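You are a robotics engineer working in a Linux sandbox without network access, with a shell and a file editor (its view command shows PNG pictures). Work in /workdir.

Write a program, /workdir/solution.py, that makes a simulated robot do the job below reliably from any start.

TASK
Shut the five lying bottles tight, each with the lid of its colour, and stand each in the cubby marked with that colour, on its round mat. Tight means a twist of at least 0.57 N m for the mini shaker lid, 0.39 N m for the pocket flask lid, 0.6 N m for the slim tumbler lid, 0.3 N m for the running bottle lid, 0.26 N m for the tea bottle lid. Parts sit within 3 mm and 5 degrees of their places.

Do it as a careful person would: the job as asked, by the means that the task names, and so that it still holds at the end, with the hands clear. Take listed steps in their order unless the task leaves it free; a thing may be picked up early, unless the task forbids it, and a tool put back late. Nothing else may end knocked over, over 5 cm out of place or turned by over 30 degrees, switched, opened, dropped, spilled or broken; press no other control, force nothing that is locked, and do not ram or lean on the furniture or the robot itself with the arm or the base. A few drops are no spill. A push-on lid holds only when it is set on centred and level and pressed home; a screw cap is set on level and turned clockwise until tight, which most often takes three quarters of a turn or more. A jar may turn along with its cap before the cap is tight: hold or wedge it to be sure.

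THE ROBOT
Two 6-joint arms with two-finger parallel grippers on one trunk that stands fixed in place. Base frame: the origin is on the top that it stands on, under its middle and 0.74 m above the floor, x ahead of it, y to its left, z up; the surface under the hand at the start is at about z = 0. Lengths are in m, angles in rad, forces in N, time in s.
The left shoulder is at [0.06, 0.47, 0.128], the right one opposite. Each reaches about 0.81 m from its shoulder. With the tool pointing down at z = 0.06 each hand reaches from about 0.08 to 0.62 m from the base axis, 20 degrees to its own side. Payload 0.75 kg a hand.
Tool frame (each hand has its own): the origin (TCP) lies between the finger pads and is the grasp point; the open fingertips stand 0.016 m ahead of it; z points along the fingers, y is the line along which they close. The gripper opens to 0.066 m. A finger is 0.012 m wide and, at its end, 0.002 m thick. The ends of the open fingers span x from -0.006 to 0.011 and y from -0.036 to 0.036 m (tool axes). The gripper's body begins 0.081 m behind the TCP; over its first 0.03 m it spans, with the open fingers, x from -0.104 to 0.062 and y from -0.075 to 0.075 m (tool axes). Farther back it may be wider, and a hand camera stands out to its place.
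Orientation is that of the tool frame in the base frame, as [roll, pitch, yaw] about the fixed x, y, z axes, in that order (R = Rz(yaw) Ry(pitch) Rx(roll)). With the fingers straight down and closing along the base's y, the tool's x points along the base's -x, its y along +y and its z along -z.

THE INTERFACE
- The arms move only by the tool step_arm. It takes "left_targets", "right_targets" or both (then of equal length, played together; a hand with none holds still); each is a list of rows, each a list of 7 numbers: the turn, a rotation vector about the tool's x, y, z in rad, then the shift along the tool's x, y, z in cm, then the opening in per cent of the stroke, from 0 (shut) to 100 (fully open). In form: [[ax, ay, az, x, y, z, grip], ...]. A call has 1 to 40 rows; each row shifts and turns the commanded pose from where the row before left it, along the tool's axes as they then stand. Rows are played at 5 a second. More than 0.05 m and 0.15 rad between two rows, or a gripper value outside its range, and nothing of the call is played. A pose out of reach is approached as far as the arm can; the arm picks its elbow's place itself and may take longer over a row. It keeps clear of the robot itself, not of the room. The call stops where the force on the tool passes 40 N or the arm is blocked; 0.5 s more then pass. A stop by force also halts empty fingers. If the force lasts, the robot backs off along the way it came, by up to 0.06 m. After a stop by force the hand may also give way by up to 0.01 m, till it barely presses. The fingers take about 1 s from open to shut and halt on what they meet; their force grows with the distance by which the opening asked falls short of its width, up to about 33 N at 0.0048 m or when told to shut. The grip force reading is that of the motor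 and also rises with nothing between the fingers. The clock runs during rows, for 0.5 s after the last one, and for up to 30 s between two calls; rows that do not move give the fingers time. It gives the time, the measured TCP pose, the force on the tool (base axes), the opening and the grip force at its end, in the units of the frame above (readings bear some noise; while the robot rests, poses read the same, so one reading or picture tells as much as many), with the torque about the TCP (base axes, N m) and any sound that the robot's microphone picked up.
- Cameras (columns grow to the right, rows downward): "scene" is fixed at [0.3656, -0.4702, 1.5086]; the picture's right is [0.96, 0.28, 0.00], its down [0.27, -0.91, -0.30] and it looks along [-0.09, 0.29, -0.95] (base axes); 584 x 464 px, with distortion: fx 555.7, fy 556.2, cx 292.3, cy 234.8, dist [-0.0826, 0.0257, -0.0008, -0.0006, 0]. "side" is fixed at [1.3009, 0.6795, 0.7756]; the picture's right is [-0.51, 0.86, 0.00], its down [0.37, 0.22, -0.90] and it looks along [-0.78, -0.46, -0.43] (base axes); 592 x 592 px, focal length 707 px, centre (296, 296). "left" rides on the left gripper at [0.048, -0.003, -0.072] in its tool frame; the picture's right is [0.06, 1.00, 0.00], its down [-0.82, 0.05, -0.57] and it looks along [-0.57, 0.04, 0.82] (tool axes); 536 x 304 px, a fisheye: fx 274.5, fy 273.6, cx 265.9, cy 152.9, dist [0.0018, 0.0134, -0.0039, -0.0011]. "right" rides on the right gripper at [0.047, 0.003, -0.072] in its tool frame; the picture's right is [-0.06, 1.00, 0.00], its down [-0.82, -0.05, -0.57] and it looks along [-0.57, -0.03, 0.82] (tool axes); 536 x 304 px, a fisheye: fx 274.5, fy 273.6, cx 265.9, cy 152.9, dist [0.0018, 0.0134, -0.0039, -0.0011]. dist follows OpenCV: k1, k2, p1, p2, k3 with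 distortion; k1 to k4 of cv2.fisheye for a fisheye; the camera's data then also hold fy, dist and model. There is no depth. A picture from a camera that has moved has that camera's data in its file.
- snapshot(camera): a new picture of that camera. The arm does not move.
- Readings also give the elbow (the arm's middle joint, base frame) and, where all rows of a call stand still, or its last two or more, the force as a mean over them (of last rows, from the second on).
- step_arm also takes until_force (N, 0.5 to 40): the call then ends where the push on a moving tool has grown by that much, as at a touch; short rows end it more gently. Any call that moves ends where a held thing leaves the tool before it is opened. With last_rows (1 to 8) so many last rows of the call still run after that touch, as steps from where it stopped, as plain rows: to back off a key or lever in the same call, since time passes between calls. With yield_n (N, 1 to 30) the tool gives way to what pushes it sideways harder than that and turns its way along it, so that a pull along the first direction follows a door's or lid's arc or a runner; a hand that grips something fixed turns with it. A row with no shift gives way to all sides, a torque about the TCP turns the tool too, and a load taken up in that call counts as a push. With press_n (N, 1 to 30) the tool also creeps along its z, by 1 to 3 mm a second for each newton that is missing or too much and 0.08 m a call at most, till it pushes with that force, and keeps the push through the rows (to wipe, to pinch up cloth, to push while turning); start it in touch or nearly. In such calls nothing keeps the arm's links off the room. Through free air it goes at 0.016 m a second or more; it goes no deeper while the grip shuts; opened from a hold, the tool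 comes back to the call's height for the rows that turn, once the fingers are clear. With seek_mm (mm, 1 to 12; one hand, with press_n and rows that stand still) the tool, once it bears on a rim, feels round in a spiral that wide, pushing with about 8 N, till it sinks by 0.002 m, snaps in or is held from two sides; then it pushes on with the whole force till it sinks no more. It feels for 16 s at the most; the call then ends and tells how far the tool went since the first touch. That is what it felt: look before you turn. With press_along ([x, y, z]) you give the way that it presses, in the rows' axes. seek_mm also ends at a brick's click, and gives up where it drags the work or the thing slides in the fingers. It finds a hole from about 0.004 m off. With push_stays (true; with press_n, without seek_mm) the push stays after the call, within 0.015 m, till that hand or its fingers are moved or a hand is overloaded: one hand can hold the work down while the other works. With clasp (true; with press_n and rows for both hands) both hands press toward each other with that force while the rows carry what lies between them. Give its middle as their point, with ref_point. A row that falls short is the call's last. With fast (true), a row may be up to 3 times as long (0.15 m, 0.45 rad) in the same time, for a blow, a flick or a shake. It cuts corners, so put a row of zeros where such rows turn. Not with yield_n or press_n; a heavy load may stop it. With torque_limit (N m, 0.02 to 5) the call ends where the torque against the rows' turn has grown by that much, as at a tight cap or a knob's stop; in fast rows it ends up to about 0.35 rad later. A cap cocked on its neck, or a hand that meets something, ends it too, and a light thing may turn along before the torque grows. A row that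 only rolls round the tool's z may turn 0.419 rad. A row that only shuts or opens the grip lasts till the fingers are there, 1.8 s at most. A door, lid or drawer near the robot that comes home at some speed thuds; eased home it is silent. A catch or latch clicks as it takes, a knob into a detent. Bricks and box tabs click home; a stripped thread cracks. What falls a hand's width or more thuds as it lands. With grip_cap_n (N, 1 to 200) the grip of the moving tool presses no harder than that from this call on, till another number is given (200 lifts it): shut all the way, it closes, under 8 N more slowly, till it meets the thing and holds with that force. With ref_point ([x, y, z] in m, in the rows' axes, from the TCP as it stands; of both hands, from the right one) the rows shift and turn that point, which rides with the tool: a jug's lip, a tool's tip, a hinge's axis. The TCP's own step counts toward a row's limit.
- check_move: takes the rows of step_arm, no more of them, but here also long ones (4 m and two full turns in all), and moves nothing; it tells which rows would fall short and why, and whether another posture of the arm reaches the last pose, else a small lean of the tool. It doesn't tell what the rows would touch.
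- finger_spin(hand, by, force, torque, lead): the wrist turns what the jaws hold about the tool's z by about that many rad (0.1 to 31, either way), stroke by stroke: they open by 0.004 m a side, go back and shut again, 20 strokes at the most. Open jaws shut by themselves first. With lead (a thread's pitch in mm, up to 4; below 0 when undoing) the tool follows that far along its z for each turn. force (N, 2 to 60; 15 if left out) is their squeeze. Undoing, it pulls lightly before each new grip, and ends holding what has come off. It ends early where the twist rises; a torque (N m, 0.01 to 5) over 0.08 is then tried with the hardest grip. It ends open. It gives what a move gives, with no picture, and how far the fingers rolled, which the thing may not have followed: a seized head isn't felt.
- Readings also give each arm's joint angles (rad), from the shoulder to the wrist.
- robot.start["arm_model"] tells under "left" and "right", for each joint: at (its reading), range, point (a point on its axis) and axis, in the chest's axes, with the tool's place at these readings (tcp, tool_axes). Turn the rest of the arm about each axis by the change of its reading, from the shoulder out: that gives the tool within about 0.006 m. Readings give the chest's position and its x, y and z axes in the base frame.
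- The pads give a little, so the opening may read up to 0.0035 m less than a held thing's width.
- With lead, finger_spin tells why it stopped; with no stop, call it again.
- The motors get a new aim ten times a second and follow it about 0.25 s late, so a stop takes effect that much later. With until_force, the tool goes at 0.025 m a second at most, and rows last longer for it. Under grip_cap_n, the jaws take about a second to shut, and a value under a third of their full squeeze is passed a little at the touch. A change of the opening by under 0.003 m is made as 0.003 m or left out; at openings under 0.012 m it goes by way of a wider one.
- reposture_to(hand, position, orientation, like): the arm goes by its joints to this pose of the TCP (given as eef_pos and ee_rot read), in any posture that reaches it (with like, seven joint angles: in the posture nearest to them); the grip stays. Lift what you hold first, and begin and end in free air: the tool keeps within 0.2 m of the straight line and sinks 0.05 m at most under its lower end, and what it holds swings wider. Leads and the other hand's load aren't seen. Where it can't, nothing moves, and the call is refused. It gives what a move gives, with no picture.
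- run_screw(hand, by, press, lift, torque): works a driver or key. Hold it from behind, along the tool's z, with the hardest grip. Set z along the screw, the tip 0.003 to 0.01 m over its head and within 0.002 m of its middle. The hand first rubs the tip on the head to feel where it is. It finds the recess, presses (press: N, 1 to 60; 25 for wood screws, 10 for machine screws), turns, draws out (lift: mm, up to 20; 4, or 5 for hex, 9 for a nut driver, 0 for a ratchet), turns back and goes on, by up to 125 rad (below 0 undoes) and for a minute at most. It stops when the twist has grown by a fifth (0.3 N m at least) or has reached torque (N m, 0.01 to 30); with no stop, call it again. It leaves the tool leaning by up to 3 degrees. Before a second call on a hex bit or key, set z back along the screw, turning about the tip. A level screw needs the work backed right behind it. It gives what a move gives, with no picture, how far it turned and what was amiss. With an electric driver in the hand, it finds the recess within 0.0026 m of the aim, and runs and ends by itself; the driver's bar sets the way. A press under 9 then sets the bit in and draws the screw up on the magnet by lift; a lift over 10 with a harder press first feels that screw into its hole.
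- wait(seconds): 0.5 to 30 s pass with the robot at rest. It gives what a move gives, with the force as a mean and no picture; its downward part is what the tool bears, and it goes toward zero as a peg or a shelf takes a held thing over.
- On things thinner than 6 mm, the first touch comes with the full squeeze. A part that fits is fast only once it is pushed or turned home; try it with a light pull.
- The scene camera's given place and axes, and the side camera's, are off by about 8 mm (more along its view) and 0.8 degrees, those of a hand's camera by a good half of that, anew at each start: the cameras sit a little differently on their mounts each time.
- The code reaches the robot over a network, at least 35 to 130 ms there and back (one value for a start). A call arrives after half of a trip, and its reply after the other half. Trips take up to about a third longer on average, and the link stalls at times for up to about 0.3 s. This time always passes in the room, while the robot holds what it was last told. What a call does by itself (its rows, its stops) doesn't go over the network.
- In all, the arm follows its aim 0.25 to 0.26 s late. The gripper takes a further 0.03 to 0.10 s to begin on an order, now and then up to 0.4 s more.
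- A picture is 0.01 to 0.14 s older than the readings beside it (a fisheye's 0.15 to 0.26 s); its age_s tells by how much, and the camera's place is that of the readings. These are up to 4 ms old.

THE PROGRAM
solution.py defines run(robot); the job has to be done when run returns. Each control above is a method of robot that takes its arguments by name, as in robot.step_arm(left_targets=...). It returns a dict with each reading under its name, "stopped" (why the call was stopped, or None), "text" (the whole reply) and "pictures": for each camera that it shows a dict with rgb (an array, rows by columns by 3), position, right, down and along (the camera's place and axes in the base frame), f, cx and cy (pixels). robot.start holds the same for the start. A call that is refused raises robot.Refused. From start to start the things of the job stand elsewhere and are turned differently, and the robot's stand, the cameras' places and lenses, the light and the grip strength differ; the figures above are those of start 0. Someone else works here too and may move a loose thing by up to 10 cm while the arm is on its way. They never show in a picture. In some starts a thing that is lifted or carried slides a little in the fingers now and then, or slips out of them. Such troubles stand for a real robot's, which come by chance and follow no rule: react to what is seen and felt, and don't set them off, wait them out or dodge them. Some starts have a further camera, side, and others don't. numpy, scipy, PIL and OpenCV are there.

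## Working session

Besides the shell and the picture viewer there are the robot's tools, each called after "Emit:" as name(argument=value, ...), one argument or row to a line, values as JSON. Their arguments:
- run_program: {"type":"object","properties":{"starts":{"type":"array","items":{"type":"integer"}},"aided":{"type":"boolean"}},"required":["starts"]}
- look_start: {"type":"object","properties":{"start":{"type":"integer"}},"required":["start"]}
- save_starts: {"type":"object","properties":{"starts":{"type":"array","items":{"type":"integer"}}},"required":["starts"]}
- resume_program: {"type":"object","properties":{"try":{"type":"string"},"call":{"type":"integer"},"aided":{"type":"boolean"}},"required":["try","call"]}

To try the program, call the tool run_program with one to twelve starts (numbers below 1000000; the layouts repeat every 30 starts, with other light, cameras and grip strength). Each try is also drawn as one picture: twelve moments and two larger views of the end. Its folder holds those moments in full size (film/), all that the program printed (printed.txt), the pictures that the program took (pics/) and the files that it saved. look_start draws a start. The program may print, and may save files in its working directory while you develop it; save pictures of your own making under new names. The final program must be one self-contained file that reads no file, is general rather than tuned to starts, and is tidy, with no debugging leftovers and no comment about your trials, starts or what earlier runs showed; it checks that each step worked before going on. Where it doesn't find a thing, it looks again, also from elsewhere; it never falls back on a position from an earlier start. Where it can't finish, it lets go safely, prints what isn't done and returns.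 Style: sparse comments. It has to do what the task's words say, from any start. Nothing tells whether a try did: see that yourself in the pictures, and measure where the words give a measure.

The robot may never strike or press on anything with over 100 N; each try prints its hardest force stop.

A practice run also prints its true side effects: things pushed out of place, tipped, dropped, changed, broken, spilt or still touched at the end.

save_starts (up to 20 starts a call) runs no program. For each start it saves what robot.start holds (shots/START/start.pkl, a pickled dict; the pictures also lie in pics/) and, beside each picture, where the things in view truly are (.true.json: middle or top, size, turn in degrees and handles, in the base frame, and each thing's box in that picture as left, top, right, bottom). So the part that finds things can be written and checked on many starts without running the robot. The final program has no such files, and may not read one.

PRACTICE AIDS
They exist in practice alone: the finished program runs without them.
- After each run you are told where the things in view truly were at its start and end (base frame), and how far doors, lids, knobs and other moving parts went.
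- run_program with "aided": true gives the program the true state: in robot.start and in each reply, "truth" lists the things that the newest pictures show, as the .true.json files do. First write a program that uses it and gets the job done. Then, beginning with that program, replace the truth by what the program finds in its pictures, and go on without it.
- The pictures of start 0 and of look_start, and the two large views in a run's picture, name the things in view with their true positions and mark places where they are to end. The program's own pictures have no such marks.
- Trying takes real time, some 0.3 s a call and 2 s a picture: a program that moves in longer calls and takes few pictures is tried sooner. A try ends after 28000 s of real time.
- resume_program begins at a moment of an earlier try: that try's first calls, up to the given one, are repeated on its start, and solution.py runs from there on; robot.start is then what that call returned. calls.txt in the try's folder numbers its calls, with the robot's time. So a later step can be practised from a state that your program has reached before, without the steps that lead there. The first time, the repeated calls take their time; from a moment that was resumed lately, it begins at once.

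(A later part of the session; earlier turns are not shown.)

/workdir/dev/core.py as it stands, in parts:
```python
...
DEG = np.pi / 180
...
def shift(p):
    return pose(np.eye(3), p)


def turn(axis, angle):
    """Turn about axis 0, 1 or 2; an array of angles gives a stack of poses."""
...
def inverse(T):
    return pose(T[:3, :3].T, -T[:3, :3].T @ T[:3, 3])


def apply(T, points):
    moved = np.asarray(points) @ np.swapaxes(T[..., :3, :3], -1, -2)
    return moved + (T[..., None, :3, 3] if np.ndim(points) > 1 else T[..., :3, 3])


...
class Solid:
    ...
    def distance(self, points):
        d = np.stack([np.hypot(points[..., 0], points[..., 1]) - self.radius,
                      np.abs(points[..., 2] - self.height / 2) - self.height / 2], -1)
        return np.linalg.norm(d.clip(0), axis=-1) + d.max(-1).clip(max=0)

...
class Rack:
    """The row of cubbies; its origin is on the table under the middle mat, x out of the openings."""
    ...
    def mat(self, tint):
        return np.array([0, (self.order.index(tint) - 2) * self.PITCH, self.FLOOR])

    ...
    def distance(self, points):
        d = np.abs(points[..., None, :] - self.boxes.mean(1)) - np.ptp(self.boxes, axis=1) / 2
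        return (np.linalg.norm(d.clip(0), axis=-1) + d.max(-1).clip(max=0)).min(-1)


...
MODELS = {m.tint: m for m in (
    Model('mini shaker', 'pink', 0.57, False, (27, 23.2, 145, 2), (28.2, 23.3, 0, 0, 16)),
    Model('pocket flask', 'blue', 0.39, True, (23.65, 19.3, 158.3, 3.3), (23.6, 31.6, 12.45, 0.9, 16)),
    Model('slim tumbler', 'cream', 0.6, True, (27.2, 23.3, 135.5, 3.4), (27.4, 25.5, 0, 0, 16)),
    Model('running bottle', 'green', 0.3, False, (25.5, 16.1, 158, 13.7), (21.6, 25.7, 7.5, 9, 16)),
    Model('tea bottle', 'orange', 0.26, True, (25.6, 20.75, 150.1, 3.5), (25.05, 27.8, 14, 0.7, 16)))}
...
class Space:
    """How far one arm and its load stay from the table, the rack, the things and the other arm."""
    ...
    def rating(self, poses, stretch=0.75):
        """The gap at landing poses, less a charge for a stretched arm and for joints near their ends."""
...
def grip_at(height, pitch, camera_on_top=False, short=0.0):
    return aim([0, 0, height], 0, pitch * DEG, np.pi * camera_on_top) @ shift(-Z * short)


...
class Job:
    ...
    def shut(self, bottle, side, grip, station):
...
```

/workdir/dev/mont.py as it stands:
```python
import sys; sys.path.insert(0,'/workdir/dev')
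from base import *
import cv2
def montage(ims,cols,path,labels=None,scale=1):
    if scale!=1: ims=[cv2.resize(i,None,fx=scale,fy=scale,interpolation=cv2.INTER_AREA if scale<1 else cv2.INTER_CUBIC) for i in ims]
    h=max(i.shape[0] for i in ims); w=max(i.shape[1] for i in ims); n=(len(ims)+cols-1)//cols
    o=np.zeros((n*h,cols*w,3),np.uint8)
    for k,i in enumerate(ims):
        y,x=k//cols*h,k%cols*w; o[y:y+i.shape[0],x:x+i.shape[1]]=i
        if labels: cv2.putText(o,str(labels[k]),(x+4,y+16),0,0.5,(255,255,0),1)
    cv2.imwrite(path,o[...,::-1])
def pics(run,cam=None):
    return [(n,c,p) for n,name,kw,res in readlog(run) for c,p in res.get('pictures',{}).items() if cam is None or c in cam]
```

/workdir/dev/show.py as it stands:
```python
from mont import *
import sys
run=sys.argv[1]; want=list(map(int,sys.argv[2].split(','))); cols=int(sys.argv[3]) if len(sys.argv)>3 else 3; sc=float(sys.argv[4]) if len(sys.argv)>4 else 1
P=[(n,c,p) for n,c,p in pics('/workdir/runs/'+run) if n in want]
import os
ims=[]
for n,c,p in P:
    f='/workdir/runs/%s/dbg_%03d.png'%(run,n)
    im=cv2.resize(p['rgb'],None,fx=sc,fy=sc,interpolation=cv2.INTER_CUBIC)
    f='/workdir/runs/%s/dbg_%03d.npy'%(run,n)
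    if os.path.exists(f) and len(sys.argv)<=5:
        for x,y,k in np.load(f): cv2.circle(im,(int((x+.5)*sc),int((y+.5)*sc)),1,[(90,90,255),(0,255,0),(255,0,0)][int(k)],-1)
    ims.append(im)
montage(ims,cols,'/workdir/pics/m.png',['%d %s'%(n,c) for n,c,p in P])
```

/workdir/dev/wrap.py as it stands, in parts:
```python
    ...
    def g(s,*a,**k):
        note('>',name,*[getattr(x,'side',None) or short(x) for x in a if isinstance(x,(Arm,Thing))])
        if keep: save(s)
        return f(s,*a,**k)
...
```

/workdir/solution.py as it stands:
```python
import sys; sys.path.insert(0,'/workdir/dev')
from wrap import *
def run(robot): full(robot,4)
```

```bash
cd /workdir
cat > dev/g.sh <<'EOF'
#!/bin/bash
# g.sh RUN from to [width]
awk -v a=$2 -v b=$3 '($1 ~ /^[0-9]+$/ && $1>=a && $1<=b)' /workdir/runs/$1/debug.txt | cut -c1-${4:-170}
EOF
chmod +x dev/g.sh; ls -la --time-style=full-iso runs/018_start*/solution.py runs/018_start*/debug.txt | cut -c30-; dev/g.sh 018_start1 203 239
```

```text
5 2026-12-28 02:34:37.279772333 +0000 runs/018_start1/debug.txt
5 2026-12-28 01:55:38.968593524 +0000 runs/018_start1/solution.py
0 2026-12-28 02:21:02.443737965 +0000 runs/018_start2/debug.txt
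5 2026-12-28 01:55:38.764899178 +0000 runs/018_start2/solution.py
5 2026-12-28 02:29:58.987760595 +0000 runs/018_start4/debug.txt
5 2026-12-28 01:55:39.851728546 +0000 runs/018_start4/solution.py
8 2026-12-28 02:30:40.067762328 +0000 runs/018_start6/debug.txt
5 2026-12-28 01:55:39.709049184 +0000 runs/018_start6/solution.py
203 look right d3.3 bl:7/9(-0,-2,-0) orS:58/14(1,-10,0) 
203 > next_step
203 STEP shelve tea bottle right 413.7
204 > pick right orS
207 look right d3.9 rack:54/0 orS:100/5(-1,-5,0) blL:31/0(-3,-3,0) crL:23/0(-1,-3,0) grL:22/0(-3,-3,0) 
208   glide r [ 0.8  0.2  2.1  0.   0.3 -0.1] q3 1.07
209 look right d0.8 rack:45/0 orS:119/0(-2,-4,0) blL:14/0(-3,-3,0) crL:24/0(-1,-3,0) grL:26/1(-3,-3,0) 
210   glide r [ 1.2  1.4  1.   0.4 -0.3  0. ] q3 1.07
211   glide r [ 0.5  1.1 -0.6 -0.2  0.1 -0.3] q3 1.07
212   glide r [-2.  -0.1 -0.5 -0.2  0.1  0.2] q3 1.07
213 look right d2.2 rack:14/0 orS:99/3(-2,-4,0) grL:19/0(-3,-4,0) 
213 > close_on right orS
214   glide r [-0.6  0.7  0.2  0.1  0.1  0.2] q3 1.06
216   glide r [-0.6  0.2 -1.9 -0.   0.4 -0.1] q3 1.02
217 look right d0.9 orS*:60/12(-5,3,1|3d) grL:18/0(-3,-4,0) 
219 look right d1.9 orS*:105/11(-7,3,-2|4d) blL:48/0(-3,-3,0) crL:14/0(-1,-3,0) 
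221 look right d0.9 rack:18/0 orS*:103/8(-9,2,-2|4d) blL:15/0(-3,-3,0) 
223 look right d1.2 rack:16/2 orS*:103/4(-10,-0,-1|4d) 
225 look right d0.4 rack:16/1 orS*:18/0(-11,-0,1|4d) 
226   glide r [-2.2 -0.  -0.8 -0.   0.5  0.3] q3 0.91
227   glide r [-1.5  0.1  0.1 -0.2  0.4 -0.1] q3 0.91
228   glide r [-0.4  0.  -0.1  0.1 -0.   0.1] q3 0.91
229   glide r [ 0.5  0.6  4.6  0.4 -0.  -0. ] q3 0.91
230   glide r [ 0.2 -0.2 -0.6  0.2 -0.1 -0.1] q3 0.92
231   glide r [ 0.1 -0.3  4.8  0.2  0.  -0.1] q3 0.92
231 > release right
233 look right d0.7  
235 look right d3.1 rack:57/1 
235 off mat [ 0.96 -4.66]
236 > close_on right orS
237 Setback: the right arm was stopped: stopped in row 4 (right hand): the force on the tool passed its limit at 40 N (the readings are from after the stop); the commande
237 Traceback (most recent call last):
237 > let_go
```

```bash
cd /workdir/dev; ./g.sh 018_start1 160 203 | grep -v glide; python3 show.py 018_start1 203,213,217,219,225,235 2 1.15
```

```text
160 look right d0.7 bl:16/0(0,-2,-0) or:51/1(-2,-4,0) 
160 > close_on right or
164 > set_on left or orL
166 look left d1.3 rack:26/0 bl:21/0(0,-2,-0) gr:31/0(1,-1,-2) or*:38/1(-3,-3,-1) crL:9/0(-1,-3,0) orL*:106/2(-3,-2,3) 
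168 look left d1.1 rack:26/0 bl:25/0(0,-2,-0) gr:24/1(1,-1,-2) or*:47/10(-3,-3,1) crL:13/1(-1,-3,0) orL*:91/7(-3,-2,1) 
171 look left d0.6 rack:27/0 bl:24/0(0,-2,-0) gr:19/1(1,-1,-2) or*:38/3(-2,-2,1) crL:15/0(-1,-3,0) orL*:87/7(-3,-1,1) 
175 > screw left orS
176 stroke 1.9 0.1501888920153145 None
183 stroke 5.05 0.15583914638243584 None
189 stroke 8.19 0.24003757387023622 None
195 stroke 10.19 -0.35736942960323176 stopped in row 17 (left hand): the torque grew by the amount asked; the commanded pose is now the measured one
198 inch [ 0.   -0.02  0.3   0.35] 0.1501888920153145
200 > release right
203 look right d3.3 bl:7/9(-0,-2,-0) orS:58/14(1,-10,0) 
203 > next_step
203 STEP shelve tea bottle right 413.7
```

View /workdir/pics/m.png

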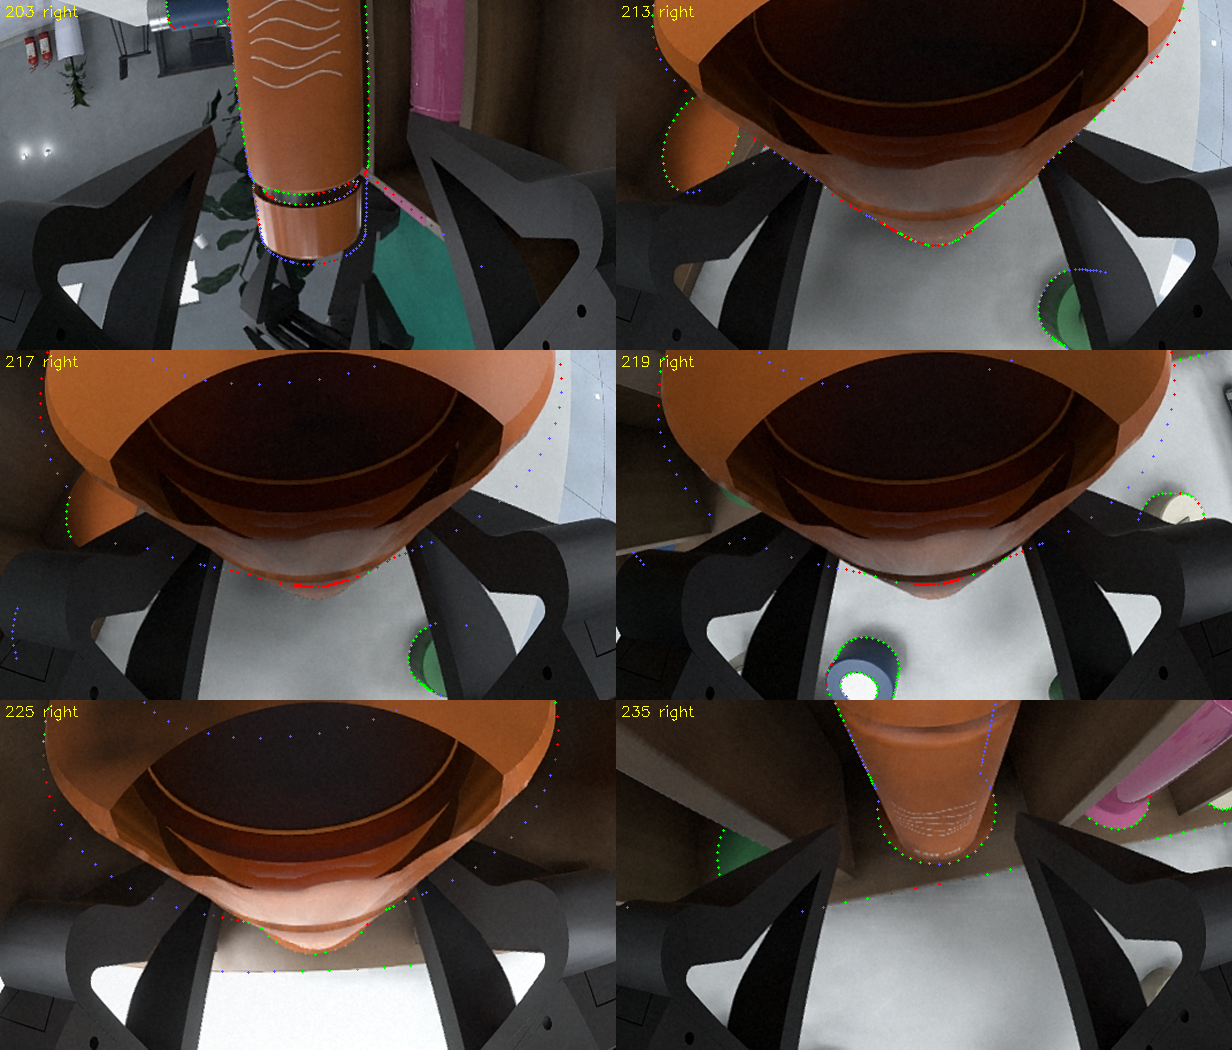

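```bash
cd /workdir/dev; cat > t10.py <<'EOF'
from core import *
np.set_printoptions(precision=0,suppress=True,linewidth=200)
class F: pass
order=['blue','green','orange','pink','cream']
m=MODELS['orange']
for rx,ry in ((.214,0),(.214,.05),(.164,0),(.164,.05)):
    rack=F(); rack.T=shift([rx,ry,0]); rack.shape=Rack(order); p=apply(rack.T,rack.shape.mat('orange'))
    print(rx,ry,'pitch 10..45')
    for h in (.1,.115,.125,.142,.15,.157):
      row=[]
      for pitch in range(10,46,5):
        best=-99
        for short in (.004,.009):
            G=grip_at(h,pitch,True,short); cam=m.shut.distance(apply(G,np.array([.048,0,-.072])))
            sp=Space('left',.059,rack,[],None,(inverse(G),m.shut)); T=shift(p)@turn(2,np.arange(170,191,2.5)*DEG)@G
            best=max(best,sp.rating(T).max()*1000)
        row.append('%5.1f(%2.0f)'%(best,cam*1000))
      print('  ',h,' '.join(row))
EOF
python3 t10.py; ./g.sh 018_start2 405 454 | grep -E "look|off mat"
```

```text
0.214 0 pitch 10..45
   0.1 -17.6(46)  -8.6(40)  -5.1(36)  -2.8(31)  -0.7(28)   1.0(27)   2.4(27)   1.2(29)
   0.115  -9.9(48)  -4.6(45)  -3.9(42)  -2.2(41)   0.8(40)  -4.8(40) -11.3(42) -13.8(44)
   0.125  -6.5(52)  -2.4(50)  -1.1(49)   0.1(49)   0.2(49)  -5.3(50) -13.5(52) -12.7(54)
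   0.142  -1.3(61)  -1.0(62)  -0.4(62)   0.1(63)   1.2(65)   0.8(67)  -1.0(68)  -6.6(71)
   0.15  -0.7(67)   0.5(68)  -0.4(69)   0.1(71)   0.8(72)   1.0(74)  -0.2(76)  -2.9(79)
   0.157  -0.7(72)   0.5(74)  -0.1(75)   0.1(77)   0.5(79)  -1.1(81)  -3.9(83)  -6.4(86)
0.214 0.05 pitch 10..45
   0.1  -6.3(46)  -2.4(40)  -0.5(36)   1.2(31)   3.8(28)   2.7(27)   2.4(27)   1.2(29)
   0.115  -3.8(48)  -1.4(45)   1.2(42)   2.8(41)   3.8(40)  -4.8(40) -11.3(42) -13.8(44)
   0.125  -1.1(52)   0.5(50)   1.7(49)   3.4(49)   2.6(49)  -5.3(50) -13.5(52) -12.7(54)
   0.142  -0.7(61)   0.8(62)   2.7(62)   5.0(63)   3.8(65)   0.8(67)  -1.0(68)  -6.6(71)
   0.15   1.0(67)   2.4(68)   4.0(69)   5.5(71)   3.8(72)   2.7(74)  -0.1(76)  -2.9(79)
   0.157   2.2(72)   3.5(74)   4.5(75)   4.8(77)   2.2(79)  -1.1(81)  -3.9(83)  -6.4(86)
0.164 0 pitch 10..45
   0.1   2.2(46)   3.5(40)   4.5(36)   5.1(31)   3.8(28)   2.7(27)   2.4(27)   1.2(29)
   0.115   2.3(48)   3.5(45)   4.5(42)   5.5(41)   3.8(40)  -4.8(40) -11.3(42) -13.8(44)
   0.125   5.2(52)   4.7(50)   4.6(49)   5.5(49)   2.6(49)  -5.3(50) -13.5(52) -12.7(54)
   0.142   5.2(61)   6.4(62)   7.4(62)   5.5(63)   3.8(65)   0.8(67)  -1.0(68)  -6.6(71)
   0.15   5.2(67)   6.4(68)   7.4(69)   5.5(71)   3.8(72)   2.7(74)  -0.1(76)  -2.9(79)
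   0.157   6.7(72)   6.4(74)   7.4(75)   5.5(77)   2.2(79)  -1.1(81)  -3.9(83)  -6.4(86)
0.164 0.05 pitch 10..45
   0.1  -7.6(46)  -3.0(40)  -1.7(36)  -0.5(31)   0.8(28)   2.4(27)   2.4(27)   1.2(29)
   0.115  -3.8(48)  -2.4(45)  -1.1(42)   0.1(41)   1.4(40)  -4.8(40) -11.3(42) -13.8(44)
   0.125  -1.7(52)  -0.8(50)   0.1(49)   1.1(49)   1.8(49)  -5.3(50) -13.5(52) -12.7(54)
   0.142  -0.7(61)   0.5(62)   1.7(62)   2.8(63)   3.8(65)   0.8(67)  -1.0(68)  -6.6(71)
   0.15   0.2(67)   0.6(68)   1.7(69)   2.8(71)   3.8(72)   2.7(74)  -0.1(76)  -2.9(79)
   0.157   1.7(72)   1.9(74)   2.1(75)   3.1(77)   2.2(79)  -1.1(81)  -3.9(83)  -6.4(86)
405 look right d0.7 orS:19/8(3,-1,0) piL:14/0(4,1,0) 
413 look right d0.2 piL:14/0(4,1,0) 
415 look right d0.2 piL:12/0(4,1,0) grL:20/0(4,0,0) 
417 look right d0.7  
419 look right d0.0 orS*:10/0(6,3,2|2d) 
421 look right d0.0 orS*:8/0(4,1,2) 
432 look right d0.9 rack:12/0 orS:10/0(5,-1,0) 
434 look right d1.0 rack:56/0 orS:8/0(5,-1,0) 
434 off mat [-1.15 -1.61]
443 look right d0.0  
450 look right d0.4 orS:8/0(4,-1,0) 
452 look right d1.1 rack:57/0 
452 off mat [ 1.66 -0.13]
454 look right d0.8 rack:70/1 
```

```bash
cd /workdir/dev; ./g.sh 018_start1 628 691 | grep -vE "glide|> " | cut -c1-110; ./g.sh 018_start4 489 533 | grep -vE "glide|> " | cut -c1-110; python3 show.py 018_start1 638,645,649,651,658,660,690,691 2 1.1
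```

```text
628 look left d1.1 grS:66/9(-2,-2,0) orS:22/2(-2,-2,0) 
628 STEP shelve running bottle right 1153.3
631 look right d1.3 rack:40/1 grS:49/45(-2,-2,0) orS:38/0(-2,-2,0) 
633 look right d0.3 rack:40/0 grS:45/49(-2,-2,0) orS:43/0(-2,-2,0) 
636 look right d1.0 rack:41/0 grS:65/57(-2,-2,0) orS:74/2(-2,-2,0) 
639 look right d0.9 rack:23/0 grS*:58/56(-2,-3,-1) orS:60/0(-1,-2,0) 
641 look right d0.9 rack:42/0 grS*:64/40(-2,-2,-0) orS:25/4(-2,-2,0) 
643 look right d0.4 rack:28/1 grS*:55/54(-2,-1,-0) orS:31/2(-2,-2,0) 
645 look right d1.0 grS*:53/27(-2,-1,0) orS:26/0(-2,-2,0) 
647 look right d0.2 rack:24/0 grS*:12/8(-3,-2,0) 
651 look right d0.7 rack:29/0 grS:33/6(-4,-2,0) 
653 look right d1.1 rack:39/0 grS:23/12(-3,-1,0) orS:22/3(-2,-2,0) 
653 off mat [ 1.49 -2.82]
658 look right d0.5 rack:24/0 grS*:12/9(-2,-2,-0) 
662 look right d0.5 rack:26/0 grS:20/10(-3,-2,0) 
664 look right d1.1 rack:37/0 grS:20/10(-2,-2,0) orS:22/3(-2,-2,0) 
664 off mat [ 1.31 -1.85]
670 look right d0.6 rack:23/0 grS*:13/7(-4,-2,0) 
674 look right d0.6 rack:26/0 grS:18/5(-3,-2,0) 
676 look right d1.0 rack:39/0 grS:18/10(-2,-2,0) orS:24/2(-2,-2,0) 
676 off mat [ 3.35 -0.82]
682 look right d0.5 rack:26/0 grS*:22/3(-3,-3,0) 
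686 look right d0.5 rack:25/0 grS:22/6(-3,-2,0) 
688 look right d0.8 rack:38/0 grS:21/10(-3,-2,0) orS:22/1(-2,-2,0) 
688 off mat [ 2.97 -1.28]
690 look right d0.4 rack:90/0 grS:4/25 MISS grS
691 look right d0.1 rack:88/1 MISS grS
691 Setback: the running bottle is not where it should be
691 Traceback (most recent call last):
489 look left d2.3 grS:75/5(6,4,0) 
489 STEP shelve running bottle right 881.7
492 look right d0.3 rack:53/1 grS:54/28(6,4,0) crL:25/0(2,2,-0) orL:55/0(2,3,0) 
494 look right d0.4 rack:44/1 grS:62/28(3,3,0) crL:25/0(2,2,-0) orL:55/0(2,3,0) 
498 look right d0.5 rack:59/0 grS:75/46(3,3,0) crL:17/0(2,2,-0) orL:58/0(2,3,0) 
503 look right d0.5 rack:38/0 grS*:70/47(3,1,-1) crL:16/0(2,2,-0) orL:56/0(2,3,0) 
505 look right d0.4 rack:43/0 grS*:64/41(5,1,-1) 
507 look right d0.1 rack:19/0 grS*:71/50(5,1,-0) 
509 look right d0.3 grS*:49/19(7,2,1|2d) 
511 look right d0.2 rack:21/1 grS*:4/9(6,2,-0) 
515 look right d1.0 rack:22/0 grS:20/8(3,2,0) 
517 look right d0.7 rack:36/0 grS:20/10(4,2,0) 
517 off mat [-1.78 -0.43]
523 look right d0.3 rack:22/0 grS*:8/8(4,3,0) 
528 look right d0.6 rack:23/0 grS:23/6(3,2,0) 
530 look right d0.2 rack:37/0 grS:19/15(3,2,0) 
530 off mat [-0.63 -0.34]
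532 look right d0.3 rack:93/1 cr:10/0(5,3,0) grS:5/16(3,2,0) 
533 look right d0.2 rack:91/1 cr:13/0(5,3,0) grS:3/15(3,2,0) 
533 Setback: the running bottle is not where it should be
533 Traceback (most recent call last):
```

```bash
cd /workdir; wc -l src/*.py dev/*.py; ls runs
```

```text
   169 src/10_geometry.py
   347 src/20_vision.py
   189 src/30_world.py
   242 src/40_motion.py
   248 src/50_scene.py
   168 src/55_plans.py
   370 src/60_task.py
    40 dev/aid.py
    98 dev/ba.py
    78 dev/base.py
     4 dev/build.py
    20 dev/cam0.py
    25 dev/carve.py
  1733 dev/core.py
   811 dev/core_old.py
    15 dev/d1.py
    26 dev/d2.py
    19 dev/d3.py
    16 dev/est.py
    15 dev/est2.py
    35 dev/ex1.py
    58 dev/ex2.py
    32 dev/ff.py
    53 dev/fing.py
    17 dev/fric.py
    14 dev/jl.py
    24 dev/ke.py
    13 dev/mont.py
    19 dev/p1.py
    14 dev/show.py
    67 dev/shp.py
    46 dev/sim.py
    22 dev/t1.py
    18 dev/t10.py
    37 dev/t2.py
    11 dev/t3.py
    20 dev/t4.py
    13 dev/t5.py
    19 dev/t6.py
    21 dev/t7.py
    16 dev/t8.py
    15 dev/t9.py
   156 dev/vis.py
    60 dev/wrap.py
  5433 total
002_start1
004_start0
005_start6
006_start0
007_start0
008_start0
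009_start0
010_start0
011_start6
012_start0
013_start0
014_start0
015_start0
016_start1
016_start13
016_start17
016_start2
016_start20
016_start26
016_start28
016_start3
016_start39
016_start4
016_start6
016_start9
017_start0
018_start1
018_start2
018_start4
018_start6
```

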